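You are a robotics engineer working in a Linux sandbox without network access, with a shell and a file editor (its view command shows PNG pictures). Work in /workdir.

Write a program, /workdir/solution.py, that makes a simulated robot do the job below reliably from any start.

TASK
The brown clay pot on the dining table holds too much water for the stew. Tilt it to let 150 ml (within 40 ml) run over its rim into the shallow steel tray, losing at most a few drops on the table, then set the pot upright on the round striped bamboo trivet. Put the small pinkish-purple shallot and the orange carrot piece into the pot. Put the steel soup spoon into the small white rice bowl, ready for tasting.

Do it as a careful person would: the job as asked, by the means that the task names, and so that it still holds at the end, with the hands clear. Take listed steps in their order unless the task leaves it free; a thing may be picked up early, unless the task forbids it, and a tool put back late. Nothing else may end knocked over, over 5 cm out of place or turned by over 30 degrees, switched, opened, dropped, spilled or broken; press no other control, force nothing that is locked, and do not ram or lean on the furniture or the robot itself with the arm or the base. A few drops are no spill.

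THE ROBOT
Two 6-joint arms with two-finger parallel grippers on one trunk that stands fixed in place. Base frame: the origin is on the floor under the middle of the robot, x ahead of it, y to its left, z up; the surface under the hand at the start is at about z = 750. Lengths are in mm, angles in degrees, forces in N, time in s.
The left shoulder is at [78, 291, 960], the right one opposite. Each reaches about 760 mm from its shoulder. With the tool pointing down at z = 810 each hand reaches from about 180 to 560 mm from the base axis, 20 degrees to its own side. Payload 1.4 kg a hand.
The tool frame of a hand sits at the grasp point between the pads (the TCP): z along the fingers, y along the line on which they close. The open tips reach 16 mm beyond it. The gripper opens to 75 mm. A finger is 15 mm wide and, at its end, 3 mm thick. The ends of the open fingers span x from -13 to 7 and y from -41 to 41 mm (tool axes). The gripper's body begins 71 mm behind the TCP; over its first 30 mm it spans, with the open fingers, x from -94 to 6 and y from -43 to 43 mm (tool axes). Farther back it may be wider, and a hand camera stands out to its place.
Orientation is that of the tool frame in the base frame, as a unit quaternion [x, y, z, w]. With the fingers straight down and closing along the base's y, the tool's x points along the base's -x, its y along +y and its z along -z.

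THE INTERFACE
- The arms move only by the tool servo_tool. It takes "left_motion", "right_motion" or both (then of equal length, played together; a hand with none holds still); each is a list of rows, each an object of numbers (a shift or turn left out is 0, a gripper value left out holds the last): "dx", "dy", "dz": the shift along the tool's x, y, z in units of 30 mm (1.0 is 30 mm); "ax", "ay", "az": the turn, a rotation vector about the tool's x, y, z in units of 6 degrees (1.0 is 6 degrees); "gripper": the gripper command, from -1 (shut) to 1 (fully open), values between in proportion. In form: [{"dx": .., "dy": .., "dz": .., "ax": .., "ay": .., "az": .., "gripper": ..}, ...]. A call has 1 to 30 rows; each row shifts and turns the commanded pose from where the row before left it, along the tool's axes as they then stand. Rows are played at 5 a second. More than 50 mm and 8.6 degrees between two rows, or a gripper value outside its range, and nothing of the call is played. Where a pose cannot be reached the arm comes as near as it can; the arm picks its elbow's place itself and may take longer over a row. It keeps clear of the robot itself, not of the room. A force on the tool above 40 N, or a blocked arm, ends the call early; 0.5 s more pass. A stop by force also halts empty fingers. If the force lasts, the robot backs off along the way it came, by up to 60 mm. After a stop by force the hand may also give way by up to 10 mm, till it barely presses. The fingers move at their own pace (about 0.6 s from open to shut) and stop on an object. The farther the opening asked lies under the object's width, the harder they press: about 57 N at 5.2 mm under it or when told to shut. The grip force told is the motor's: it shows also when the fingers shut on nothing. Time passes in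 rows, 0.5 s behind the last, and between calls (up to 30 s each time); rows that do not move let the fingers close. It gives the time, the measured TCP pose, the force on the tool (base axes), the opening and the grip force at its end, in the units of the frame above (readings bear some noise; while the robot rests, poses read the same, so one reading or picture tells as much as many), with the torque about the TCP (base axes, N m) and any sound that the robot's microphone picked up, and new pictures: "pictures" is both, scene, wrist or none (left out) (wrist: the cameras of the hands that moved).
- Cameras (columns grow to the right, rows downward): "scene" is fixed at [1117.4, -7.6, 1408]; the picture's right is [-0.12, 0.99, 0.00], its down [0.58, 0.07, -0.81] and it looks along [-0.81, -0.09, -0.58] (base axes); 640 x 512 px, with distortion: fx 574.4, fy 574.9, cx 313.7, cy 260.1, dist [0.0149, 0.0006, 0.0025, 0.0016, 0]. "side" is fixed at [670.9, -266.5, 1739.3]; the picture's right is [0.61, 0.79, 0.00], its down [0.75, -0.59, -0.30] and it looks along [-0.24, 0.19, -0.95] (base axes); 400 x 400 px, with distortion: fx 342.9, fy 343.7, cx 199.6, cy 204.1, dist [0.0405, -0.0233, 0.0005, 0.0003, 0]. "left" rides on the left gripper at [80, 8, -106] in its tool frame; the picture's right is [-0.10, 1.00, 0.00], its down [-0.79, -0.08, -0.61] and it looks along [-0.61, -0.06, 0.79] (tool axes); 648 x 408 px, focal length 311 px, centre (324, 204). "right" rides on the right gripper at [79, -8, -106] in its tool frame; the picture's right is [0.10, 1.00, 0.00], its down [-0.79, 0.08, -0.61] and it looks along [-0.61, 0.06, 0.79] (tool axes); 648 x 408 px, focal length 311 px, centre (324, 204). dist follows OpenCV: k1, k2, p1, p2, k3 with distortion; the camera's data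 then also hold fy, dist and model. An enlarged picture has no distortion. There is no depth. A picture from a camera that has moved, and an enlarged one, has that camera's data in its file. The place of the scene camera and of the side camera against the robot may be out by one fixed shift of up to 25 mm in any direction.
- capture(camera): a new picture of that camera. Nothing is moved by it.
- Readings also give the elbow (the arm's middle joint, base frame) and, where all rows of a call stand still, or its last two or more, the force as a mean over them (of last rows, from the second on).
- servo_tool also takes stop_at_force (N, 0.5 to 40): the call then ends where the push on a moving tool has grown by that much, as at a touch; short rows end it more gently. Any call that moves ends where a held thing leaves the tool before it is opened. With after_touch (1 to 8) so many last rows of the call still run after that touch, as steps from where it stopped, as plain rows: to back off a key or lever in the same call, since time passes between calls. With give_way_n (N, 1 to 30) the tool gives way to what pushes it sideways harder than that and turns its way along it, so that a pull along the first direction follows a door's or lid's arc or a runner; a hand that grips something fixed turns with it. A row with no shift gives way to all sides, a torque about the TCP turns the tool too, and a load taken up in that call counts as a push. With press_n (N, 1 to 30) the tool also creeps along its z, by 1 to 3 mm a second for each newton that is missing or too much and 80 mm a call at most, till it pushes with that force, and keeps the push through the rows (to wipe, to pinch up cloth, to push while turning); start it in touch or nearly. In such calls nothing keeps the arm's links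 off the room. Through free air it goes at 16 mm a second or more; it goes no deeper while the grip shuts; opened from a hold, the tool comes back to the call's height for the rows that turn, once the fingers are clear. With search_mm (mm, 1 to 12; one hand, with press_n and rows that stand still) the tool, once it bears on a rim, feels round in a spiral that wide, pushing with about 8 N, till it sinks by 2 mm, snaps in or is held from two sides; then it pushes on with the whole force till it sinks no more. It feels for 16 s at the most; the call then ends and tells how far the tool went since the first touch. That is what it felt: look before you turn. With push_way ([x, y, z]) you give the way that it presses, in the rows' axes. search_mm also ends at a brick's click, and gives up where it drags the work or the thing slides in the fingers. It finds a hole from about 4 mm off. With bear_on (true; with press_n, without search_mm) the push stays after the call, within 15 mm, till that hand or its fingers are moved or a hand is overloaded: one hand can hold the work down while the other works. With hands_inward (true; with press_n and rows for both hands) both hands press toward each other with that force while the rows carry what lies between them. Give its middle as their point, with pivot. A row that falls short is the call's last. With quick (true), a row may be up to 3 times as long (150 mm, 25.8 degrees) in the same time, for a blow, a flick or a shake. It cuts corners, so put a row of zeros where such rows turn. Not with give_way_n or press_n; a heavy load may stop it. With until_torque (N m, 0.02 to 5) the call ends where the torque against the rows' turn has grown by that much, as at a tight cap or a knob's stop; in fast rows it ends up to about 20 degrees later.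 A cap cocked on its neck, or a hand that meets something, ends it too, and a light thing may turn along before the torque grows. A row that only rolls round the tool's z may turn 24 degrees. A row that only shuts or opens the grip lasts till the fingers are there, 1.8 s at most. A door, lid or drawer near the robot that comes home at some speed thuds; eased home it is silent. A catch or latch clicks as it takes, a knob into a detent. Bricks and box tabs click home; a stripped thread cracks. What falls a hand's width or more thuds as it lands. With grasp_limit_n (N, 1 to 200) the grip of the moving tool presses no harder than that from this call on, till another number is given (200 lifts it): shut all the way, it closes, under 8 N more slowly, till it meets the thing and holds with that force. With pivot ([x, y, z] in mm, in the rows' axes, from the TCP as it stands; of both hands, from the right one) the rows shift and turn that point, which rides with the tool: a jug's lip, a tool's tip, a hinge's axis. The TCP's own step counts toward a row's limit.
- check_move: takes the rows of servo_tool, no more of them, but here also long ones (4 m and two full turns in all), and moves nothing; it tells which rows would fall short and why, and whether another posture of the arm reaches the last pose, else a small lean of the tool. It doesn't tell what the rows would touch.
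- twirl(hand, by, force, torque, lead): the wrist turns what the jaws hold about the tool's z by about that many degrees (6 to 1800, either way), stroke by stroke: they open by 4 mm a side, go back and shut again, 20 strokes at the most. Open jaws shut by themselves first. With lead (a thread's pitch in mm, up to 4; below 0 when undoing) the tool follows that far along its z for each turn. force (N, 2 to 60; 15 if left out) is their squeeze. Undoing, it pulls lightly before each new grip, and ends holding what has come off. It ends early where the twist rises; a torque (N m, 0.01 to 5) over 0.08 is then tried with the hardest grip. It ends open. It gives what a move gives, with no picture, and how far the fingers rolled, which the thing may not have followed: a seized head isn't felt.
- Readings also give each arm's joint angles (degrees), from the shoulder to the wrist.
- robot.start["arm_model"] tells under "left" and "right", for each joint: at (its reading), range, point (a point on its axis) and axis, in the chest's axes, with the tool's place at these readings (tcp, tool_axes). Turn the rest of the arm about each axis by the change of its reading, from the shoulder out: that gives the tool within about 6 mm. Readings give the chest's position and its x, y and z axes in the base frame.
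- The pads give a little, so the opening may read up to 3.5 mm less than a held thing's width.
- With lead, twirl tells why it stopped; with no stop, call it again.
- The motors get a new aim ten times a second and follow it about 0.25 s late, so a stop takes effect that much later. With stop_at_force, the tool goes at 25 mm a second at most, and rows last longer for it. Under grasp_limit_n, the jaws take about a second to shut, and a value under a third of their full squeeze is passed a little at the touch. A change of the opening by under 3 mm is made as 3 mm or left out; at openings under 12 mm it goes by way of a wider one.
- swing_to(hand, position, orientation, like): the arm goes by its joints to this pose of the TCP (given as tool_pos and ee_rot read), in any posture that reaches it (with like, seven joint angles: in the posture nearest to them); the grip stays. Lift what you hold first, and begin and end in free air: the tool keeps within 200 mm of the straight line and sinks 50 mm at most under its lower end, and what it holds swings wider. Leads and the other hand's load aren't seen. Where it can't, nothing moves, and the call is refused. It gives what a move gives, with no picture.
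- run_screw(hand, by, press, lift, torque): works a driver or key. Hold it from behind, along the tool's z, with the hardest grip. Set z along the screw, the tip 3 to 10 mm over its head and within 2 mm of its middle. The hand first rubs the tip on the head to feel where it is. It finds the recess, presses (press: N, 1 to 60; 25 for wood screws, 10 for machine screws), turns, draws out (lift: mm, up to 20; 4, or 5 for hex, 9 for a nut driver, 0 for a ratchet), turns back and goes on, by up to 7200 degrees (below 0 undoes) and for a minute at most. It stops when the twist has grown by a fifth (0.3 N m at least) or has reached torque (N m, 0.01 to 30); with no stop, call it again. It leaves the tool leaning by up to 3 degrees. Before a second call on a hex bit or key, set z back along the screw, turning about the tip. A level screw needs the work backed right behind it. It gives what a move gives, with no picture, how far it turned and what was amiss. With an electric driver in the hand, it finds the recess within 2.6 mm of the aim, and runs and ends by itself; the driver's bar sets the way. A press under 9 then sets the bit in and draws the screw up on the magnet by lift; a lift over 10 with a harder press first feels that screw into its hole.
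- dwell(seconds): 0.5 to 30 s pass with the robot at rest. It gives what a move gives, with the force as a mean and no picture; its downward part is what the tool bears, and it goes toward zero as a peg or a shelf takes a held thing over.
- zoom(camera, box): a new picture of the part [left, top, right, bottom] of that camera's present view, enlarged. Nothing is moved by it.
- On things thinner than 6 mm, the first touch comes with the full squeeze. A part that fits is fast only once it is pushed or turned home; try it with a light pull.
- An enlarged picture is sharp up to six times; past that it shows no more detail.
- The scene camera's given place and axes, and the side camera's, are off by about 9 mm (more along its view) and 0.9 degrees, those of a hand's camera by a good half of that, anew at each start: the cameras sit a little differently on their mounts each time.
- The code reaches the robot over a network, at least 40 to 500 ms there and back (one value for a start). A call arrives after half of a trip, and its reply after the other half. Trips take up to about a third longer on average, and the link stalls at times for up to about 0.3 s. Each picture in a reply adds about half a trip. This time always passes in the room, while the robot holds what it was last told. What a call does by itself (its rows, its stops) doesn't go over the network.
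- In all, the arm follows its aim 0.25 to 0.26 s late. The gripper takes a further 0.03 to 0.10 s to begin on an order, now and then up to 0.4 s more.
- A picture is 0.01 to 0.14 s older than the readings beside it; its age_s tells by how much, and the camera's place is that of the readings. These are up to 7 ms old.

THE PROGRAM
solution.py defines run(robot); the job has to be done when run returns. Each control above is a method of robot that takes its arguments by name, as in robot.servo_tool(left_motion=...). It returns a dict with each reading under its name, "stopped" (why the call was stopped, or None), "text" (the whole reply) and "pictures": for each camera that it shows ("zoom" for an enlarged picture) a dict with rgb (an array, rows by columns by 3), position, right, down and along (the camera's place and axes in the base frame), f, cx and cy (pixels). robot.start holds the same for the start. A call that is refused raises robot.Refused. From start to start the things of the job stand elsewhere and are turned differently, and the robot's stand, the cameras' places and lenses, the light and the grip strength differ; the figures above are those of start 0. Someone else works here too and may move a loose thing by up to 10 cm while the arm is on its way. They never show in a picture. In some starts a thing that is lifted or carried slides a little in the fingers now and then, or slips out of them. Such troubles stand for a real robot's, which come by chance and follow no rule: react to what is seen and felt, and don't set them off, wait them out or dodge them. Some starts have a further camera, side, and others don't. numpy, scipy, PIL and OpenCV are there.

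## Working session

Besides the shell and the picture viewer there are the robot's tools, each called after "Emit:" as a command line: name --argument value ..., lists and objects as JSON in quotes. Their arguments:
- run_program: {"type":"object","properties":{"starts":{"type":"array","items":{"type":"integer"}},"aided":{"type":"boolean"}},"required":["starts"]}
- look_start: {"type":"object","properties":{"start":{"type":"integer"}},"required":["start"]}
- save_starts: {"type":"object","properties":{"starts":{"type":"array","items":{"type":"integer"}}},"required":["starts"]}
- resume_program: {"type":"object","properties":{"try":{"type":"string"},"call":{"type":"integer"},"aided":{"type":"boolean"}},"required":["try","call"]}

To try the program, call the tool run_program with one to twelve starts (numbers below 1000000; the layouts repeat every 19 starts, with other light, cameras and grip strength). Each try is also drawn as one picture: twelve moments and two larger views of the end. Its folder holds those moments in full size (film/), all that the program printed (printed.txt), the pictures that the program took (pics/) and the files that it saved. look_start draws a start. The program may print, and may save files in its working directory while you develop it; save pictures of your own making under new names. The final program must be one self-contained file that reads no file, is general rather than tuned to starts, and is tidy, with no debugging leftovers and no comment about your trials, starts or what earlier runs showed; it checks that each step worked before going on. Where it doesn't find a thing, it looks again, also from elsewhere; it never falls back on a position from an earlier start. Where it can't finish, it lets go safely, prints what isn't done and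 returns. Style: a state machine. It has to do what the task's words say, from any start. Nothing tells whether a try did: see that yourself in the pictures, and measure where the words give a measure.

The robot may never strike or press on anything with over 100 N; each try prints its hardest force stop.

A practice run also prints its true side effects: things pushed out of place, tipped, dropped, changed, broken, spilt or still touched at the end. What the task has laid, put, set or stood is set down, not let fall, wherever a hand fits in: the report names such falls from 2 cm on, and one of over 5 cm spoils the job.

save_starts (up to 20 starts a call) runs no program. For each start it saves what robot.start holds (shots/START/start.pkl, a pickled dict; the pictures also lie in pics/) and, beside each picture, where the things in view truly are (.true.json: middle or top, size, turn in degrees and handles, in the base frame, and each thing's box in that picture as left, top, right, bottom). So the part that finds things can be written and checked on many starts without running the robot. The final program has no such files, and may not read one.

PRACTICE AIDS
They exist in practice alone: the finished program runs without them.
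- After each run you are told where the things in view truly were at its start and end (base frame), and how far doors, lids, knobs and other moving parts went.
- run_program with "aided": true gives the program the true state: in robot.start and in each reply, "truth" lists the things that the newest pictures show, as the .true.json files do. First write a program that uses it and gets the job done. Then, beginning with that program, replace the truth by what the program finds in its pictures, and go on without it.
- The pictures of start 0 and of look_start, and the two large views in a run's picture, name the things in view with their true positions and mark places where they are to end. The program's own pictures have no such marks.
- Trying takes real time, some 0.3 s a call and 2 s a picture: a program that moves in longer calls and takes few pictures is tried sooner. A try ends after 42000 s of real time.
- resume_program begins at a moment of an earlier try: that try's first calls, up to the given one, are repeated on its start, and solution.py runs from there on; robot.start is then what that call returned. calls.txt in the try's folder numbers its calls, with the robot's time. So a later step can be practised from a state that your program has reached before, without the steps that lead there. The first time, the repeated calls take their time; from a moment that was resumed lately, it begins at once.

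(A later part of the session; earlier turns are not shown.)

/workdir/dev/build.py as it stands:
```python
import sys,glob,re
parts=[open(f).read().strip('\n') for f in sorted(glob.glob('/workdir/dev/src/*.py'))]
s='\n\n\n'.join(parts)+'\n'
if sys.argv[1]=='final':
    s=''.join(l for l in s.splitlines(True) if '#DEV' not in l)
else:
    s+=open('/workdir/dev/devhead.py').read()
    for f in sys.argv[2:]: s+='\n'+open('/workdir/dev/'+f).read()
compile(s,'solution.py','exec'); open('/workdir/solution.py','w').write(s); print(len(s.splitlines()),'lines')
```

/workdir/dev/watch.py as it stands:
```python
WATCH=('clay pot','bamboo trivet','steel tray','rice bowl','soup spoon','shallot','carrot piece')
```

```bash
cd /workdir/dev; cat src/50_plans.py; python3 build.py dev watch.py
```

```text
# ----------------------------------------------------------------------------
# Choosing grips and ways. Each plan rates many candidates and takes the best.
# ----------------------------------------------------------------------------

YAWS, LEANS = np.arange(0, 360, 10.0), (-16, -8, 0, 8, 15, 22, 30)
STAND_OFF = 85.0            # how far behind a grip the hand stops to look
CARRY_HEIGHT = 33.0         # of the pot's foot over the table
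TRAY_FLOOR, POUR_GAP = TABLE + 2.0, 4.0
RIM_GRIP_DEPTH, RIM_OPENING = 17.0, 34.0

# Bodies are rows of x, y, z and radius.
HAND_BODY = np.array([[80, 0, -106, 30], [45, 0, -125, 25], [-10, 35, -75, 18], [-10, -35, -75, 18],
                      [-78, 35, -75, 18], [-78, -35, -75, 18], [-44, 0, -170, 45]], float)
POT_BODY = np.c_[np.vstack([ring(AROUND, POT_OUTSIDE - POT_FOOT, POT_FOOT - POT_HEIGHT),
                            ring(AROUND, POT_OUTSIDE - POT_FOOT, -POT_FOOT),
                            patch((-98, 98), (-20, 0, 20)) - 14 * UP]), np.full(2 * len(AROUND) + 6, POT_FOOT)]
BOWL_INSIDE = np.array([[0, -50], [32, -50], [42, -44], [52, -33], [61, -18], [70, 0], [74, 0]], float)


def finger_body(width):
    line = np.linspace(0, 1, 4)[:, None]
    edges = [a + line * (b - a) for a, b in (FINGER_FRONT[:2], FINGER_FRONT[1:], FINGER_BACK)]
    points = np.vstack(on_both_fingers(np.vstack(edges), width))
    return np.c_[points, np.ones(len(points))]


def without(things, *kinds):
    return {kind: pose for kind, pose in things.items() if kind not in kinds}


def beside(kind, local):
    """How far points, in a thing's frame, are from its footprint."""
    def box(half):
        return np.linalg.norm(np.maximum(np.abs(local[..., :2]) - half, 0), axis=-1)

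    out = np.hypot(local[..., 0], local[..., 1])
    if kind is POT:
        return np.minimum(out - POT_OUTSIDE, np.maximum(box((HANDLE_FAR, HANDLE_HALF)), local[..., 2] + HANDLE_DROP))
    return box(TRAY_HALF[:2]) if kind is TRAY else box((68, 18)) if kind is SPOON else out - kind.radius


def clearance(poses, body, things):
    """How far a body stays from the robot's shelf and from things, taken as solid."""
    points = spread_out(poses, body)
    gaps = [off_shelf(points)]
    for kind, pose in things.items():
        local = carry(inverse(pose), points)
        gaps.append(np.hypot(np.maximum(beside(kind, local), 0), np.maximum(local[..., 2], 0)))
    return (np.min(gaps, 0) - body[:, 3]).min(-1)


def room_in_bowl(poses, body, bowl):
    local = carry(inverse(bowl), spread_out(poses, body))
    out = np.hypot(local[..., 0], local[..., 1])
    over = 0.7 * (local[..., 2] - np.interp(out, *BOWL_INSIDE.T))
    return (np.maximum(over, out - BOWL_INSIDE[-1, 0]) - body[:, 3]).min(-1)


def merit(margin, ample):
    """Near 0 for an ample margin, -1 for none, and far lower for a negative one."""
    share = np.asarray(margin) / ample
    return -np.maximum(1 - share, 0) ** 2 - 10.0 * (share < 0) + 0.02 * np.minimum(share, 2)


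FEASIBLE = -5.0


def backed(grip):
    return grip @ shift([0, 0, -STAND_OFF])


def reach_merit(arm, grips):
    return merit(np.minimum(arm.leeway(grips), arm.leeway(backed(grips))) - 2, 14)


def rim_grip(hand, lean):
    """The tool's pose in the pot's frame when it pinches the rim at +x."""
    leaning = pointing_down(90.0 * hand, lean)
    crossings = []
    for edge in (FINGER_FRONT[:2], FINGER_BACK):
        a, b = edge * [1, 0, 1]
        low, high = a @ leaning[2, :3], b @ leaning[2, :3]
        crossings.append(a + (b - a) * (RIM_GRIP_DEPTH - low) / (high - low))
    return shift([POT_RIM - 0.7, 0, 0]) @ leaning @ shift(-np.mean(crossings, 0))


def pouring(tray, direction, lip, tilt):
    """The pot's pose when it tilts toward a direction, with its foot just over the tray's floor."""
    gap = np.maximum(POUR_GAP, CARRY_HEIGHT - 2 - 95 * np.tan(np.radians(tilt)))
    over = shift([*tray[:2, 3], TRAY_FLOOR + POT_FOOT]) @ spin("z", direction)
    corner = np.array([POT_OUTSIDE - POT_FOOT, 0, POT_FOOT - POT_HEIGHT])
    return over @ shift(np.multiply.outer(gap, UP) - [12, 0, 0]) @ spin("y", tilt) @ shift(-corner) @ spin("z", -lip)


def pour_merits(arm, grip, lip, things):
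    """How well each direction suits. Spray flies sideways, so the tray's length should lie across it."""
    tray, others = things[TRAY], without(things, TRAY)
    pots = np.array([pouring(tray, YAWS, lip, tilt) for tilt in (0.0, 15.0, 28.0, 42.0)])
    hands, along = pots @ grip, np.cos(np.radians(YAWS - yaw_of(tray))) ** 2
    return (merit(arm.leeway(hands).min(0) - 4, 16) + merit(clearance(hands, HAND_BODY, things).min(0), 25)
            + merit(clearance(pots, POT_BODY, others).min(0), 15) - 0.8 * along)


def standing(spot, base):
    return shift([spot[0], spot[1], base + POT_HEIGHT]) @ spin("z", YAWS)


def on_trivet(trivet):
    """The pot's poses on the trivet: on its middle, unless that lies too near the robot's shelf."""
    ahead = np.clip(SHELF_FRONT + POT_OUTSIDE + 7 - trivet[0, 3], 0, 20)
    return standing(place(trivet) + [ahead, 0, 0], TABLE + TRIVET_HEIGHT)


def stand_merits(arm, pots, grip, things):
    """How well the pot can be set down in each of these poses, and the hand be drawn back."""
    hands = pots @ grip
    free = np.min([arm.leeway(pose) for pose in (hands, raised(hands, CARRY_HEIGHT), backed(hands))], 0)
    room = np.minimum(clearance(pots, POT_BODY, things), clearance(raised(pots, CARRY_HEIGHT), POT_BODY, things))
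    return merit(free - 5, 12) + merit(room + 3, 25) + merit(clearance(hands, HAND_BODY, things), 20)


def plan_pot_grip(arms, things, to_pour):
    """The arm, the rim grip in the pot's frame and the lip that suit what is still to do."""
    pot, others, plans = things[POT], without(things, POT), []
    trivet = on_trivet(things[TRIVET])
    for arm, hand, lean in itertools.product(arms, (-1, 1), (20.0, 25.0, 30.0, 35.0)):
        pinch = rim_grip(hand, lean)
        pour = pour_merits(arm, pinch, 180.0, others).max() if to_pour else 0.0
        if pour < FEASIBLE:
            continue
        for angle in np.r_[60:121:15, 240:301:15]:
            grip = spin("z", angle) @ pinch
            take = reach_merit(arm, pot @ grip) + merit(clearance(pot @ grip, HAND_BODY, others), 20)
            if take > FEASIBLE:
                stand = max(stand_merits(arm, trivet, grip, without(others, TRIVET)).max(), -1.5)
                wish = -0.015 * (lean - 20) - 0.005 * abs(wrap(angle - 90, 180))
                plans.append((take + pour + stand + wish, arm, grip, angle + 180.0))
    if not plans:
        raise Trouble("no hand can reach the pot and do the pouring")
    note('pot plan', max(p[0] for p in plans))  #DEV
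    return max(plans, key=lambda plan: plan[0])[1:]


def plan_carry(arm, start, goal, grip, things):
    """A level way for the pot, bowed and turned as reach and the other things demand."""
    side = np.cross(UP, unit(place(goal) - place(start)))
    turned = wrap(yaw_of(goal) - yaw_of(start))

    def way(share, bow, angle):
        rise = np.minimum(4 * share, 1) if goal[2, 3] > start[2, 3] else share
        straight = place(start) + np.c_[share, share, rise] * (place(goal) - place(start))
        leaning = turn(np.outer(1 - share, turn_of(inverse(upright(start)) @ start)))
        return (shift(straight + np.outer(4 * share * (1 - share), bow * side))
                @ spin("z", yaw_of(start) + share * angle) @ leaning)

    def worth(choice):
        pots = way(np.linspace(0, 1, 21), *choice)
        hands = pots @ grip
        jump = np.abs(np.diff(arm.readings_for(hands), axis=0)).max()
        return (merit(arm.leeway(hands).min() - 2, 10) + merit(clearance(pots[2:-2], POT_BODY, things).min(), 25)
                + merit(clearance(hands, HAND_BODY, things).min(), 20) + merit(90 - jump, 60)
                - 0.002 * abs(choice[0]) - 0.001 * abs(choice[1]))

    best = max(itertools.product(np.arange(-120, 121, 20), (turned, turned - np.copysign(360, turned))), key=worth)
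    note('carry', best, worth(best))  #DEV
    if worth(best) < FEASIBLE:
        raise Trouble("there is no free way for the pot")
    count = steps_for(way(np.linspace(0, 1, 9), *best), 36.0, 7.5) + 3
    return way(eased(count) if count <= CALL_ROWS else np.r_[0.6 * eased(CALL_ROWS), 0.6 + 0.4 * eased(20)], *best)


def free_spots(near):
    """Places on the middle of the table, with a merit for lying near a place known to be free."""
    spots = np.vstack([near * [1, 1, 0], patch(np.arange(330, 531, 40), np.arange(-80, 81, 40))])
    return spots, -0.001 * np.linalg.norm((spots - near)[:, :2], axis=1)


def plan_pot_rest(arm, taker, grip, things, near):
    """Where to stand the pot on the table so that the taker can pick it up."""
    plans = []
    for spot, wish in zip(*free_spots(near)):
        pots = standing(spot, TABLE)
        grips = [spin("z", angle) @ rim_grip(hand, 25.0) for angle in (90, 270) for hand in (-1, 1)]
        merits = (stand_merits(arm, pots, grip, things) + wish
                  + np.max([reach_merit(taker, pots @ other) for other in grips], 0))
        plans.append((merits.max(), pots[np.argmax(merits)]))
    worth, pose = max(plans, key=lambda plan: plan[0])
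    if worth < FEASIBLE:
        raise Trouble("there is no free place for the pot")
    return pose


def downward(point, pad, yaws=YAWS, leans=LEANS, sways=(0,)):
    """Hand poses, for each yaw, lean and sway, that put a point of the hand on a point in the room."""
    yaws, leans, sways = np.transpose(list(itertools.product(yaws, leans, sways)))
    return shift(point) @ pointing_down(yaws, leans, sways) @ shift(-np.asarray(pad, float)), leans, sways


def plan_vantage(arm, spot, distance, things):
    """The merit, the arm and the pose for a steep look at a spot."""
    poses, leans, _ = downward(spot, (25, 0, distance))
    merits = (merit(arm.leeway(poses) - 2, 14) + merit(clearance(poses, HAND_BODY, things), 20)
              - 0.01 * np.abs(leans) - 0.002 * arm.effort(poses))
    return merits.max(), arm, poses[np.argmax(merits)]


def food_opening(food):
    return food.width + 19.0


FOOD_PAD = (-3, 0, 9)       # where the middle of a piece of food lies between the pads


def plan_food_grip(arm, food, items, things):
    """The best grip on a piece of food across its length, and its merit."""
    item, fingers = items[food], finger_body(food_opening(food))
    turns = YAWS if food.length < 1.3 * food.width else np.array([-10, 0, 10, 170, 180, 190])
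    grips, leans, sways = downward(place(item), FOOD_PAD, yaw_of(item) + turns, sways=(-10, -5, 0, 5, 10))
    way_in = np.min([room_in_bowl(grips @ shift([0, 0, -back]), fingers, things[BOWL]) for back in (20, 35, 50)], 0)
    merits = (reach_merit(arm, grips) + merit(clearance(grips, HAND_BODY, things), 20)
              + merit(way_in - 1, 14) + merit(room_in_bowl(grips, fingers, things[BOWL]) + 10, 14)
              + merit(clearance(grips, fingers, without(things, BOWL)) + 8, 14)
              - 0.003 * np.abs(leans - 8) - 0.008 * np.abs(sways) - 0.001 * arm.effort(backed(grips)))
    if len(turns) < len(YAWS):
        merits -= 0.02 * np.abs(wrap(heading(grips[:, :2, 1]) + 90 - yaw_of(item), 180))
    for other, pose in without(items, food).items():
        local = carry(inverse(pose), spread_out(grips, fingers))
        local[..., 0] = np.maximum(np.abs(local[..., 0]) - (other.length - other.width) / 2, 0)
        merits += merit(np.linalg.norm(local, axis=-1).min(-1) - other.width / 2 + 6, 20)
    return grips[np.argmax(merits)], merits.max()


def plan_food_drop(arm, food, items, things):
    """The grip's pose just over the pot's floor, away from the food that lies there, and its merit."""
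    pot = things[POT]
    away = sum((place(pot) - place(pose) for pose in without(items, food).values() if span(pose, pot) < POT_RIM),
               0.01 * (place(things[BOWL]) - place(pot)))
    point = place(pot) + ring(heading(away), 22.0, POT_FLOOR + food.width / 2 + 8)
    grips, leans, sways = downward(point, FOOD_PAD, sways=(-12, 0, 12))
    local = carry(inverse(pot), spread_out(grips, finger_body(food_opening(food))))
    room = np.maximum(POT_INSIDE - np.hypot(local[..., 0], local[..., 1]), local[..., 2]).min(-1)
    merits = (reach_merit(arm, grips) + merit(clearance(grips, HAND_BODY, things), 20) + merit(room, 18)
              - 0.004 * np.abs(leans - 8) - 0.008 * np.abs(sways) - 0.002 * arm.effort(backed(grips)))
    return grips[np.argmax(merits)], merits.max()


SPOON_OPENING = 34.0
SPOON_GRIPS = downward((-6, 0, -5), (-2, 0, 10.5), (0, 180), sways=(-8, 0, 8))[0]


def spoon_take_merits(arm, spoons, grip, things):
    hands = spoons @ grip
    return (reach_merit(arm, hands) + merit(clearance(hands, HAND_BODY, things), 20)
            + merit(clearance(hands, finger_body(SPOON_OPENING), without(things, POT)) + 6, 12)
            - 0.006 * abs(np.degrees(np.arcsin(grip[2, 0])) + 10) - 1.5 * abs(grip[2, 1]))


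def spoon_in_bowl(bowl, yaws):
    """The spoon's poses with its scoop on the bowl's floor and its handle on the rim."""
    scoop = shift([8, 0, BOWL_INSIDE[0, 1] + 8]) @ spin("y", 29.0) @ shift([-44, 0, SPOON.height])
    return shift(place(bowl)) @ spin("z", yaws) @ scoop


def plan_spoon_lay(arm, grip, things):
    """The best pose in the bowl for the held spoon, and its merit."""
    spoons = spoon_in_bowl(things[BOWL], YAWS)
    hands = spoons @ grip
    merits = (reach_merit(arm, hands) + merit(clearance(hands, HAND_BODY, things), 20)
              + merit(room_in_bowl(hands, finger_body(SPOON_OPENING), things[BOWL]), 10)
              - 0.002 * arm.effort(hands))
    return spoons[np.argmax(merits)], merits.max()


def plan_spoon_grip(arms, things):
    """The arm and the grip, in the spoon's frame; best is one that also reaches the bowl."""
    others, plans = without(things, SPOON), []
    for arm, grip in itertools.product(arms, SPOON_GRIPS):
        take = spoon_take_merits(arm, things[SPOON], grip, others)
        if take > FEASIBLE:
            plans.append((take + max(plan_spoon_lay(arm, grip, others)[1], -1.6), arm, grip))
    if not plans:
        raise Trouble("no hand can reach the spoon")
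    return max(plans, key=lambda plan: plan[0])[1:]


def plan_spoon_rest(arm, taker, grip, things, near):
    """Where to lay the spoon on the table so that the taker can pick it up."""
    body, plans = np.array([[-55, 0, -5, 14], [0, 0, -5, 14], [44, 0, -5, 24]], float), []
    for spot, wish in zip(*free_spots(near)):
        spoons = shift(spot + UP * (TABLE + SPOON.height)) @ spin("z", YAWS)
        merits = (spoon_take_merits(arm, spoons, grip, things) + merit(clearance(spoons, body, things), 40) + wish
                  + np.max([spoon_take_merits(taker, spoons, other, things) for other in SPOON_GRIPS[1::3]], 0))
        plans.append((merits.max(), spoons[np.argmax(merits)]))
    worth, pose = max(plans, key=lambda plan: plan[0])
    if worth < FEASIBLE:
        raise Trouble("there is no free place for the spoon")
    return pose
2009 lines
```

Emit:
run_program --starts '[401,402,404,405,406,413,414,415]' --aided true

```text
start 401: the program ran to its end; ended at 191 s after 142 calls; force stops 0; side effects: none; picture: runs/012_start401/film.png
truly, at the start (base frame, mm): clay pot middle [520.0, 40.0, 780.0], turned 90.0 degrees; steel tray middle [463.0, -247.0, 759.0], turned 63.0 degrees; bamboo trivet middle [373.0, 265.0, 754.0], turned 161.0 degrees; shallot middle [566.0, 270.0, 778.0], turned 79.0 degrees; carrot piece middle [570.0, 229.0, 775.0], turned 90.0 degrees; soup spoon middle [375.0, 78.0, 754.0], turned 134.0 degrees; rice bowl middle [570.0, 240.0, 782.0], turned 90.0 degrees; yellow mango middle [370.0, 450.0, 778.0], turned 160.0 degrees
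truly, at the end (base frame, mm): clay pot middle [375.0, 257.0, 788.0], turned -149.0 degrees; steel tray middle [463.0, -247.0, 759.0], turned 63.0 degrees; bamboo trivet middle [373.0, 265.0, 754.0], turned 161.0 degrees; shallot middle [396.0, 263.0, 776.0], turned -3.0 degrees; carrot piece middle [352.0, 253.0, 775.0], turned 19.0 degrees; soup spoon middle [589.0, 226.0, 795.0], turned 139.0 degrees; rice bowl middle [568.0, 240.0, 782.0], turned 86.0 degrees; yellow mango middle [370.0, 450.0, 778.0], turned 160.0 degrees; yellow mango middle [360.0, 730.0, 778.0], turned 100.0 degrees; dinner plate middle [530.0, 520.0, 760.0], turned 90.0 degrees; knotted fruit bag middle [493.0, 720.0, 790.0], turned 89.0 degrees
About 149 ml have been poured.
The job is done.

start 402: the program ran to its end; ended at 194 s after 140 calls; force stops 0; side effects: none; picture: runs/012_start402/film.png
truly, at the start (base frame, mm): clay pot middle [529.0, 37.0, 780.0], turned 92.0 degrees; steel tray middle [473.0, -237.0, 759.0], turned 21.0 degrees; bamboo trivet middle [332.0, 292.0, 754.0], turned -86.0 degrees; shallot middle [566.0, 270.0, 778.0], turned 79.0 degrees; carrot piece middle [570.0, 229.0, 775.0], turned 90.0 degrees; soup spoon middle [394.0, 11.0, 754.0], turned 106.0 degrees; rice bowl middle [570.0, 240.0, 782.0], turned 90.0 degrees; yellow mango middle [370.0, 450.0, 778.0], turned 160.0 degrees
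truly, at the end (base frame, mm): clay pot middle [336.0, 283.0, 788.0], turned -174.0 degrees; steel tray middle [473.0, -237.0, 759.0], turned 21.0 degrees; bamboo trivet middle [332.0, 292.0, 754.0], turned -86.0 degrees; shallot middle [365.0, 283.0, 777.0], turned -1.0 degrees; carrot piece middle [313.0, 283.0, 775.0], turned 170.0 degrees; soup spoon middle [582.0, 227.0, 794.0], turned 139.0 degrees; rice bowl middle [563.0, 240.0, 782.0], turned 87.0 degrees; yellow mango middle [370.0, 450.0, 778.0], turned 160.0 degrees; dinner plate middle [530.0, 520.0, 760.0], turned 90.0 degrees
About 157 ml have been poured.
The job is done.

start 404: the program ran to its end; ended at 228 s after 135 calls; force stops 0; side effects: none; picture: runs/012_start404/film.png
truly, at the start (base frame, mm): clay pot middle [444.0, -9.0, 780.0], turned -158.0 degrees; steel tray middle [422.0, -286.0, 759.0], turned 86.0 degrees; bamboo trivet middle [267.0, 223.0, 754.0], turned -9.0 degrees; shallot middle [466.0, 220.0, 778.0], turned 79.0 degrees; carrot piece middle [470.0, 179.0, 775.0], turned 90.0 degrees; soup spoon middle [232.0, -125.0, 754.0], turned -39.0 degrees; rice bowl middle [470.0, 190.0, 782.0], turned 90.0 degrees; yellow mango middle [270.0, 400.0, 778.0], turned 160.0 degrees
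truly, at the end (base frame, mm): clay pot middle [260.0, 228.0, 788.0], turned -122.0 degrees; steel tray middle [422.0, -286.0, 759.0], turned 86.0 degrees; bamboo trivet middle [267.0, 223.0, 754.0], turned -9.0 degrees; shallot middle [279.0, 232.0, 776.0], turned 19.0 degrees; carrot piece middle [241.0, 220.0, 775.0], turned 14.0 degrees; soup spoon middle [467.0, 167.0, 794.0], turned 90.0 degrees; rice bowl middle [467.0, 191.0, 782.0], turned 86.0 degrees; yellow mango middle [270.0, 400.0, 778.0], turned 160.0 degrees; yellow mango middle [260.0, 680.0, 778.0], turned 100.0 degrees; knotted fruit bag middle [393.0, 670.0, 790.0], turned 89.0 degrees; dinner plate middle [430.0, 470.0, 760.0], turned 90.0 degrees
About 147 ml have been poured.
The job is done.

start 405: the program ran to its end; ended at 322 s after 177 calls; force stops 0; side effects: none; picture: runs/012_start405/film.png
truly, at the start (base frame, mm): clay pot middle [535.0, -7.0, 780.0], turned -154.0 degrees; steel tray middle [449.0, -327.0, 759.0], turned 116.0 degrees; bamboo trivet middle [287.0, 153.0, 754.0], turned 11.0 degrees; shallot middle [466.0, 220.0, 778.0], turned 79.0 degrees; carrot piece middle [470.0, 179.0, 775.0], turned 90.0 degrees; soup spoon middle [227.0, -40.0, 754.0], turned 68.0 degrees; rice bowl middle [470.0, 190.0, 782.0], turned 90.0 degrees; yellow mango middle [270.0, 400.0, 778.0], turned 160.0 degrees; dinner plate middle [430.0, 470.0, 760.0], turned 90.0 degrees; white basket middle [640.0, 330.0, 778.0], turned 90.0 degrees; chayote middle [670.0, 350.0, 784.0], turned 50.0 degrees
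truly, at the end (base frame, mm): clay pot middle [285.0, 158.0, 788.0], turned -111.0 degrees; steel tray middle [449.0, -327.0, 759.0], turned 116.0 degrees; bamboo trivet middle [287.0, 153.0, 754.0], turned 11.0 degrees; shallot middle [312.0, 168.0, 777.0], turned 39.0 degrees; carrot piece middle [266.0, 151.0, 775.0], turned 41.0 degrees; soup spoon middle [468.0, 217.0, 794.0], turned -89.0 degrees; rice bowl middle [467.0, 192.0, 782.0], turned 85.0 degrees; yellow mango middle [270.0, 400.0, 778.0], turned 160.0 degrees; dinner plate middle [430.0, 470.0, 760.0], turned 90.0 degrees
truly, parts that move: rice cooker lid turns from 0 (shut) to 92 (open) degrees: -0 at the start, -0 to -0 on the way, -0 at the end
About 160 ml have been poured.
Trouble: the shallot is not to be seen.
Trouble: the fingers have missed the spoon.
The job is done.

start 406: the program ran to its end; ended at 191 s after 132 calls; force stops 0; side effects: none; picture: runs/012_start406/film.png
truly, at the start (base frame, mm): clay pot middle [550.0, -11.0, 780.0], turned -15.0 degrees; steel tray middle [591.0, -260.0, 759.0], turned -90.0 degrees; bamboo trivet middle [393.0, 204.0, 754.0], turned 175.0 degrees; shallot middle [566.0, 220.0, 778.0], turned 79.0 degrees; carrot piece middle [570.0, 179.0, 775.0], turned 90.0 degrees; soup spoon middle [385.0, -187.0, 754.0], turned -145.0 degrees; rice bowl middle [570.0, 190.0, 782.0], turned 90.0 degrees; yellow mango middle [370.0, 400.0, 778.0], turned 160.0 degrees
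truly, at the end (base frame, mm): clay pot middle [381.0, 204.0, 788.0], turned 48.0 degrees; steel tray middle [591.0, -260.0, 759.0], turned -90.0 degrees; bamboo trivet middle [393.0, 204.0, 754.0], turned 175.0 degrees; shallot middle [402.0, 210.0, 776.0], turned 6.0 degrees; carrot piece middle [358.0, 198.0, 775.0], turned 19.0 degrees; soup spoon middle [586.0, 211.0, 795.0], turned -131.0 degrees; rice bowl middle [566.0, 191.0, 782.0], turned 85.0 degrees; yellow mango middle [370.0, 400.0, 778.0], turned 160.0 degrees; knotted fruit bag middle [493.0, 670.0, 790.0], turned 89.0 degrees; dinner plate middle [530.0, 470.0, 760.0], turned 90.0 degrees
About 157 ml have been poured.
The job is done.

start 413: the program ran to its end; ended at 196 s after 157 calls; force stops 0; side effects: none; picture: runs/012_start413/film.png
truly, at the start (base frame, mm): clay pot middle [393.0, 47.0, 780.0], turned -172.0 degrees; steel tray middle [378.0, -233.0, 759.0], turned 12.0 degrees; bamboo trivet middle [266.0, 247.0, 754.0], turned 91.0 degrees; shallot middle [466.0, 270.0, 778.0], turned 79.0 degrees; carrot piece middle [470.0, 229.0, 775.0], turned 90.0 degrees; soup spoon middle [240.0, -20.0, 754.0], turned 90.0 degrees; rice bowl middle [470.0, 240.0, 782.0], turned 90.0 degrees; yellow mango middle [270.0, 450.0, 778.0], turned 160.0 degrees; dinner plate middle [430.0, 520.0, 760.0], turned 90.0 degrees; white basket middle [640.0, 380.0, 778.0], turned 90.0 degrees
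truly, at the end (base frame, mm): clay pot middle [271.0, 251.0, 788.0], turned -132.0 degrees; steel tray middle [378.0, -233.0, 759.0], turned 12.0 degrees; bamboo trivet middle [266.0, 247.0, 754.0], turned 91.0 degrees; shallot middle [295.0, 250.0, 777.0], turned 20.0 degrees; carrot piece middle [250.0, 243.0, 775.0], turned 14.0 degrees; soup spoon middle [493.0, 237.0, 795.0], turned 172.0 degrees; rice bowl middle [467.0, 240.0, 782.0], turned 84.0 degrees; yellow mango middle [270.0, 450.0, 778.0], turned 160.0 degrees; dinner plate middle [430.0, 520.0, 760.0], turned 90.0 degrees
truly, parts that move: rice cooker lid turns from 0 (shut) to 92 (open) degrees: -0 at the start, -0 to -0 on the way, -0 at the end
About 145 ml have been poured.
Trouble: the shallot is not to be seen.
The job is done.

start 414: the program ran to its end; ended at 184 s after 152 calls; force stops 1, the hardest at 40 N; side effects: none; picture: runs/012_start414/film.png
truly, at the start (base frame, mm): clay pot middle [531.0, -24.0, 780.0], turned -98.0 degrees; steel tray middle [454.0, -347.0, 759.0], turned -29.0 degrees; bamboo trivet middle [237.0, 135.0, 754.0], turned -170.0 degrees; shallot middle [466.0, 220.0, 778.0], turned 79.0 degrees; carrot piece middle [470.0, 179.0, 775.0], turned 90.0 degrees; soup spoon middle [249.0, -55.0, 754.0], turned -32.0 degrees; rice bowl middle [470.0, 190.0, 782.0], turned 90.0 degrees; yellow mango middle [270.0, 400.0, 778.0], turned 160.0 degrees; dinner plate middle [430.0, 470.0, 760.0], turned 90.0 degrees
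truly, at the end (base frame, mm): clay pot middle [254.0, 129.0, 788.0], turned -60.0 degrees; steel tray middle [454.0, -347.0, 759.0], turned -29.0 degrees; bamboo trivet middle [237.0, 135.0, 754.0], turned -170.0 degrees; shallot middle [277.0, 138.0, 777.0], turned 40.0 degrees; carrot piece middle [233.0, 117.0, 775.0], turned 29.0 degrees; soup spoon middle [477.0, 214.0, 795.0], turned -109.0 degrees; rice bowl middle [468.0, 190.0, 782.0], turned 86.0 degrees; yellow mango middle [270.0, 400.0, 778.0], turned 160.0 degrees; dinner plate middle [430.0, 470.0, 760.0], turned 90.0 degrees
Trouble: the right hand did not get where it was sent.
Trouble: the right hand did not get where it was sent.
Trouble: the right arm was stopped: stopped in row 5 (right hand): the force on the tool passed its limit at 40 N (the readings are from after the stop); the commanded pose is now the measured one.
About 172 ml have been poured.
Trouble: the right hand did not get where it was sent.
The job is done.

start 415: the program ran to its end; ended at 153 s after 128 calls; force stops 0; side effects: none; picture: runs/012_start415/film.png
truly, at the start (base frame, mm): clay pot middle [492.0, 31.0, 780.0], turned -167.0 degrees; steel tray middle [472.0, -264.0, 759.0], turned 76.0 degrees; bamboo trivet middle [380.0, 240.0, 754.0], turned 90.0 degrees; shallot middle [566.0, 270.0, 778.0], turned 79.0 degrees; carrot piece middle [570.0, 229.0, 775.0], turned 90.0 degrees; soup spoon middle [340.0, -20.0, 754.0], turned 90.0 degrees; rice bowl middle [570.0, 240.0, 782.0], turned 90.0 degrees; yellow mango middle [370.0, 450.0, 778.0], turned 160.0 degrees; dinner plate middle [530.0, 520.0, 760.0], turned 90.0 degrees
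truly, at the end (base frame, mm): clay pot middle [382.0, 234.0, 788.0], turned -133.0 degrees; steel tray middle [472.0, -264.0, 759.0], turned 76.0 degrees; bamboo trivet middle [380.0, 240.0, 754.0], turned 90.0 degrees; shallot middle [407.0, 238.0, 777.0], turned 3.0 degrees; carrot piece middle [360.0, 227.0, 775.0], turned 19.0 degrees; soup spoon middle [588.0, 233.0, 795.0], turned 152.0 degrees; rice bowl middle [563.0, 239.0, 782.0], turned 76.0 degrees; yellow mango middle [370.0, 450.0, 778.0], turned 160.0 degrees; yellow mango middle [360.0, 730.0, 778.0], turned 100.0 degrees; dinner plate middle [530.0, 520.0, 760.0], turned 90.0 degrees; knotted fruit bag middle [493.0, 720.0, 790.0], turned 89.0 degrees
About 134 ml have been poured.
The job is done.
```

```bash
cd /workdir; grep -v -e 'truth' runs/012_start414/log.txt | cut -c1-220 | sed -n 1,140p
```

```text
0.0 #0 STATE survey
3.4 #1    . left [233. 505. 996.] F [ 1.7  0.  -0.1] w 75.00 0.10 
3.4 #1 moved left 13 short [-0.1  0.4 -0.4  0.   0.1 -0.2] miss [0.6 1.9 0.3] q [-50.  -0. 100.  70.  90.   0.]
7.0 #2    . right [ 234.1 -507.4  994.5] F [ 3.8 -3.1  2.5] w 75.00 0.10 
7.0 #2 moved right 15 short [-0.  -0.  -0.4  0.5  0.1  0.2] miss [-0.5  0.5  1.8] q [-50.   0. 100.  69.  90.  -0.]
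7.0 #4 zoomed scene pot [540.8 -33.4 791.5] -0.00 0.77 1.00
7.0 #6 zoomed side pot [522.8 -17.8 814.4] 0.03 0.52 1.00
7.0 #8 zoomed scene tray [ 468.8 -358.7  765.8] 152.50 0.73 0.98
7.0 #10 zoomed scene trivet [248.  121.7 757.6] -0.00 0.69 0.91
7.0 #12 zoomed scene rice bowl [473.9 178.5 810.3] 0.00 0.66 0.97
7.0 #14 zoomed scene pot [541.2 -33.2 810.4] -0.00 0.79 1.00
7.0 #16 zoomed scene spoon [257.9 -69.7 757.4] -30.72 0.70 0.95
7.0 #16 STATE take_pot
7.0 #18 zoomed scene pot [541.3 -33.1 810.5] -0.00 0.79 1.00
7.0 #18 pot plan -0.39
15.5 #19    . right [ 574.9 -113.2  870. ] F [-11.7  -3.4  -0.4] w 34.20 0.00 
15.5 #19 moved right 23 short [ 0.2  0.4 -0.1 -0.1 -0.1 -0. ] miss [-0.7  2.  -3.4] q [ 17.  52.  57.  46.  73. -33.]
15.5 #20 look pot [533.3 -15.1 819.2] 0.98 0.45
15.5 #20 align right [-2.6 -2.1  9.2] 1.40
15.5 #21 room scene [  6.9 -13.2   0.2] 0.03 1.00
15.5 #21 water {'scene': np.float64(483.1371464765358), 'side': np.float64(546.8227427821769), 'hand': np.float64(496.92392548197984)}
18.3 #22    . right [597.  -65.6 833.6] F [-9.9 -8.   8.3] w 34.20 0.00 
18.3 #22 moved right 9 short [ 0.7  2.6  1.8 -2.4 -0.6 -0.2] miss [ -8.6   5.5 -31.8] q [ 21.  59.  54.  36.  74. -28.]
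18.3 #22 TROUBLE the right hand did not get where it was sent
18.3 #22 STATE recover
20.2 #23    . right [596.2 -67.8 836.6] F [ 1.8 -0.5 -0.1] w 44.30 0.00 
22.0 #24    . right [562.  -93.8 870.3] F [7.5 2.3 0. ] w 44.30 0.10 
22.0 #24 moved right 6 short [-1.  -3.  -2.8  3.4  0.2 -0.3] miss [ 6.4 -8.1 38.4] q [ 19.  47.  65.  39.  73. -30.]
22.0 #24 TROUBLE the right hand did not get where it was sent
22.0 #24 STATE recover
22.0 #24 STATE take_pot
22.0 #26 zoomed scene pot [538.6 -11.6 809.8] -0.00 0.78 1.00
22.0 #26 pot plan -0.40
23.6 #27    . right [574.  -82.  882.9] F [-10.2  -3.1  -1.2] w 34.20 0.20 
23.6 #27 moved right 2 short [-0.   1.3 -0.7 -0.3  0.3  0.1] miss [ 2.4 -0.1 -8.1] q [ 20.  52.  54.  47.  70. -36.]
23.6 #28 look pot [539.2 -12.3 810.8] 0.99 0.74
23.6 #28 align right [ 0.1 -0.2  0.8] 0.10
23.6 #29 room scene [-0.9  0.9 -0.1] 0.07 1.00
26.5 #30    . right [599.9 -46.7 809.7] F [-8.6 -4.2  0.1] w 34.20 0.10 
26.5 #30 moved right 10 short [ 0.2  1.7 -1.9  1.2  0.1  0.3] miss [-1.8  0.9 -7.8] q [ 22.  66.  44.  41.  71. -34.]
26.5 #31 at rim [-0.5  5.  -0.4] 0.62
28.2 #32    . right [596.5 -42.  803.4] F [-13.3  -5.4   0.5] w 34.20 0.10 
28.2 #32 moved right 4 short [ 0.1  0.6 -0.7 -0.  -0.   0.1] miss [ 1.1  1.4 -2.2] q [ 23.  68.  42.  43.  71. -33.]
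29.8 #33    . right [595.4 -34.5 802.6] F [9.9 3.8 1.6] w 2.70 54.40 
29.8 #33 closed 2.70
29.8 #33 STATE lift_pot
32.9 #34    . right [602.6 -32.6 833.5] F [-11.6  -4.5  -9.3] w 2.70 54.50 
32.9 #34 moved right 11 short [0.2 0.5 0.5 1.1 0.4 0.2] miss [-7.2 -2.5 -8.9] q [ 23.  72.  27.  52.  70. -31.]
32.9 #35 hold [ -4.5  70.2 -13.4] [-2.3  2.  -0. ] 0.42 2.70
32.9 #36 room scene [-9.5 -7.4 -6.5] 1.07 0.64
32.9 #36 align right [-1.8 -1.4  6.5] 2.50
32.9 #36 watch [547.8  -6.  805.9] 1.01 {'scene': 478, 'hand': 493} [524.00 -18.00 797.00]
34.8 #37 STOPPED stopped in row 5 (right hand): the force on the tool passed its limit at 40 N (the readings are from after the stop); the commanded pose is now the measured one time_s: 34.8
left_tool_pos: [232.6, 505.3, 996.1]
left_ee_rot: [-0.423, 0.902, 0.036, 0.079]
left_wrist_force: [0.0, -0.6, 0.5]
left_torque: [0.03, -0.02, -0.01]
left_width: 75.0
left_grip_force: 0.1
left_joint angles: [-50.0, -0.4, 0.0, 100.5, 69.9, 90.0, 0.2]
left_elbow: [72.0, 314.1, 1224.0]
righ
34.8 #37    . right [590.8 -46.4 796.3] F [14.6  4.6 -4.7] w 2.70 54.30 [stops so far: 1, the hardest at 40 N stopped in row 5 (right hand): the force on the tool passed its limit at 40 N (the readings are from after the
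34.8 #37 TROUBLE the right arm was stopped: stopped in row 5 (right hand): the force on the tool passed its limit at 40 N (the readings are from after the stop); the commanded pose is now the measured one
34.8 #37 STATE recover
35.6 #38    . right [592.5 -45.  800.2] F [15.7  5.5 -3.5] w 2.70 54.40 [stops so far: 1, the hardest at 40 N]
35.6 #38 STATE carry_to_tray
35.6 #40 zoomed scene tray [ 456.9 -353.9  758.7] 152.73 0.56 0.69
35.6 #41 zoomed scene tray [ 545.  -389.2  765.9] 150.86 0.40 0.37
35.6 #42 zoomed scene tray [ 481.5 -398.4  767.6] 62.47 0.35 0.40
35.6 #44 zoomed side tray [ 454.8 -342.2  761.6] 150.97 0.80 0.99
35.6 #44 direction 70.00 -80.97 -0.11
35.6 #44 carry [0 -78.87] -0.79
41.8 #45    . right [ 410.8 -501.9  847.1] F [  7.   -2.8 -11.5] w 2.70 54.00 [stops so far: 1, the hardest at 40 N]
41.8 #45 moved right 22 short [-0.1 -0.7  3.4 -3.  -2.1  0.9] miss [-4.3  9.8 -7.4] q [-32.  17. 121.   8.  81. -10.]
41.8 #46 hold [ -2.4  69.5 -15.3] [-0.3 -0.8 -0. ] 0.56 2.70
41.8 #47 room scene [ 6.5 -1.9  1. ] 2.11 0.80
41.8 #47 align right [ 2.1  0.4 -1. ] 5.70
41.8 #47 watch [ 432.4 -428.6  821.9] 1.99 {'scene': 488, 'hand': 491} [427.00 -427.00 821.00]
41.8 #48 confirm tray [ 8.7 -3.3 -1.6] 0.97
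41.8 #48 STATE pour
44.6 #49    . right [ 424.8 -487.3  849.1] F [ 1.9 -0.8 -8.7] w 2.70 53.70 [stops so far: 1, the hardest at 40 N]
44.6 #49 moved right 8 short [ 0.3 -0.   1.5 -1.1 -1.   0.2] miss [-2.3  6.9 -6.2] q [-24.  18. 119.   9.  96. -10.]
44.6 #50 hold [ -3.8  70.5 -13.7] [ 0.2 -0.3 -0. ] 0.61 2.70
44.6 #51 room scene [ 1.3 -0.3 -1.7] 13.53 0.84
44.6 #51 align right [-0.1 -0.3  1.7] 0.30
44.6 #51 watch [ 444.2 -419.2  809.2] 13.41 {'scene': 485, 'hand': 518} [436.00 -420.00 810.00]
47.1 #52    . right [ 426.8 -482.4  851.5] F [  3.7  -2.2 -11.7] w 2.70 54.20 [stops so far: 1, the hardest at 40 N]
47.1 #52 moved right 8 short [ 0.1 -0.3  1.6 -0.7 -1.1  0.3] miss [-4.9  6.1 -6. ] q [-21.  18. 119.   8. 100. -10.]
47.1 #53 hold [ -3.1  70.  -14.5] [-0.   0.2  0. ] 0.61 2.70
47.1 #54 room scene [ 3.9  0.9 -1.3] 16.93 0.82
47.1 #54 align right [0.2 0.2 1.3] 0.40
47.1 #54 watch [ 444.6 -416.9  808.2] 17.06 {'scene': 481, 'hand': 523} [438.00 -417.00 808.00]
47.1 #55 confirm tray [ 0.4  0.3 -1.2] 0.95
47.1 #55 tilts 17.45 31.09
52.5 #56    . right [ 426.  -479.4  852.7] F [-0.6  1.5 -6.2] w 2.70 54.00 [stops so far: 1, the hardest at 40 N]
52.5 #56 moved right 21 short [ 0.1 -0.   1.3 -1.  -0.9  0.5] miss [-2.3  4.9 -5.5] q [-21.  18. 119.   9. 101. -10.]
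55.6 #58 hold [ -3.1  70.2 -14.3] [-0. -0.  0.] 0.58 2.70
55.6 #59 room scene [7.  5.5 2.7] 17.89 0.82
55.6 #59 align right [ 0.5  0.1 -2.7] 1.50
55.6 #59 watch [ 443.5 -414.6  808.9] 18.04 {'scene': 297, 'hand': 347} [437.00 -413.00 809.00]
59.0 #60    . right [ 418.6 -499.2  844.1] F [-1.7  2.2 -5.4] w 2.70 54.10 [stops so far: 1, the hardest at 40 N]
59.0 #60 moved right 12 short [ 0.2  0.1  1.9 -1.9 -1.4  0.8] miss [-1.1  7.9 -7.4] q [-31.  20. 117.  12.  82. -11.]
59.0 #60 STATE check_pour
60.5 #62 hold [ -2.5  69.4 -15. ] [-0.1  0.2  0. ] 0.54 2.70
60.5 #63 room scene [ 6.7  4.2 -0.2] 1.56 0.83
60.5 #63 align right [0.2 0.2 0.2] 0.20
60.5 #63 watch [ 437.8 -426.1  819. ] 1.66 {'scene': 305, 'hand': 316} [433.00 -423.00 819.00]
60.5 #63 losses [182.86 174.51] 150.01
60.5 #63 STATE stand_pot
60.5 #65 zoomed scene rice bowl [467.9 190.9 810.3] -0.00 0.65 0.97
60.5 #67 zoomed scene trivet [242.1 134.1 757.7] -0.00 0.69 0.90
60.5 #67 stand -0.35
60.5 #67 carry [0 100.15] -0.07
68.0 #68    . right [311.9 134.  820.2] F [-5.7 -9.9 -8.3] w 2.70 53.80 [stops so far: 1, the hardest at 40 N]
68.0 #68 moved right 28 short [ 0.  -2.4  0.9 -0.4 -0.7 -0.4] miss [-0.7  2.9 15.7] q [ 57.  42.  86.  24.  75. -21.]
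68.0 #69 hold [ -3.   69.7 -14.5] [-0.  -0.1  0. ] 0.60 2.70
68.0 #70 room scene [  3.9 -11.5  -2.7] 3.22 0.43
68.0 #71 room side [ 2.5 -3.8  0.4] 1.72 0.28
68.0 #71 watch [252.  132.4 797.6] 1.95 {'hand': 335} [254.00 122.00 794.00]
68.0 #72 confirm trivet [1.4 0.4 0.9] 0.69
72.3 #73    . right [312.3 139.7 811.4] F [0.7 2.9 7.6] w 2.70 54.20 [stops so far: 1, the hardest at 40 N]
72.3 #73 moved right 15 short [ 0.  -0.2  0.9 -0.6  0.7 -0.3] miss [ 0.4 -3.3 -2.8] q [ 57.  43.  88.  20.  74. -21.]
74.1 #74    . right [312.6 140.1 813. ] F [0.4 0.  0. ] w 33.60 0.00 [stops so far: 1, the hardest at 40 N]
75.9 #75    . right [303.   88.5 870.3] F [ 3.1  4.9 -0.7] w 33.60 0.00 [stops so far: 1, the hardest at 40 N]
75.9 #75 moved right 6 short [ 0.2  1.5 -6.4  5.5  0.7 -0.5] miss [ 7.5  8.9 16.3] q [ 54.  28.  99.  24.  72. -24.]
75.9 #75 STATE check_pot
75.9 #76 look pot [257.2 135.1 820.8] 0.98 0.66
75.9 #76 align right [ 1.  -0.5  2.8] 1.00
75.9 #77 confirm trivet [-0.8 -0.2  0.2] 0.28
75.9 #78 confirm trivet [16.4  5.1 -0.1] 0.09
75.9 #80 off centre 17.37
75.9 #81 room scene [-2.2 -9.4  2.4] 0.26 0.81
75.9 #81 water after {'hand': np.float64(333.6543344717726), 'scene': np.float64(302.0915801592961)} [181.05 163.27]
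75.9 #81 STATE spot_food
75.9 #83 zoomed scene rice bowl [467.7 190.8 810.1] 0.00 0.72 0.96
83.3 #84    . right [ 231.7 -534.4  981. ] F [ 2.4 -2.4  0.9] w 33.60 0.00 [stops so far: 1, the hardest at 40 N]
83.3 #84 moved right 27 short [ 3.  -2.8 -2.3  4.3  2.2  2.4] miss [ 1.7 14.4 22.7] q [-56.   2. 101.  64.  84.  -7.]
83.3 #84 TROUBLE the right hand did not get where it was sent
83.3 #84 STATE recover
```

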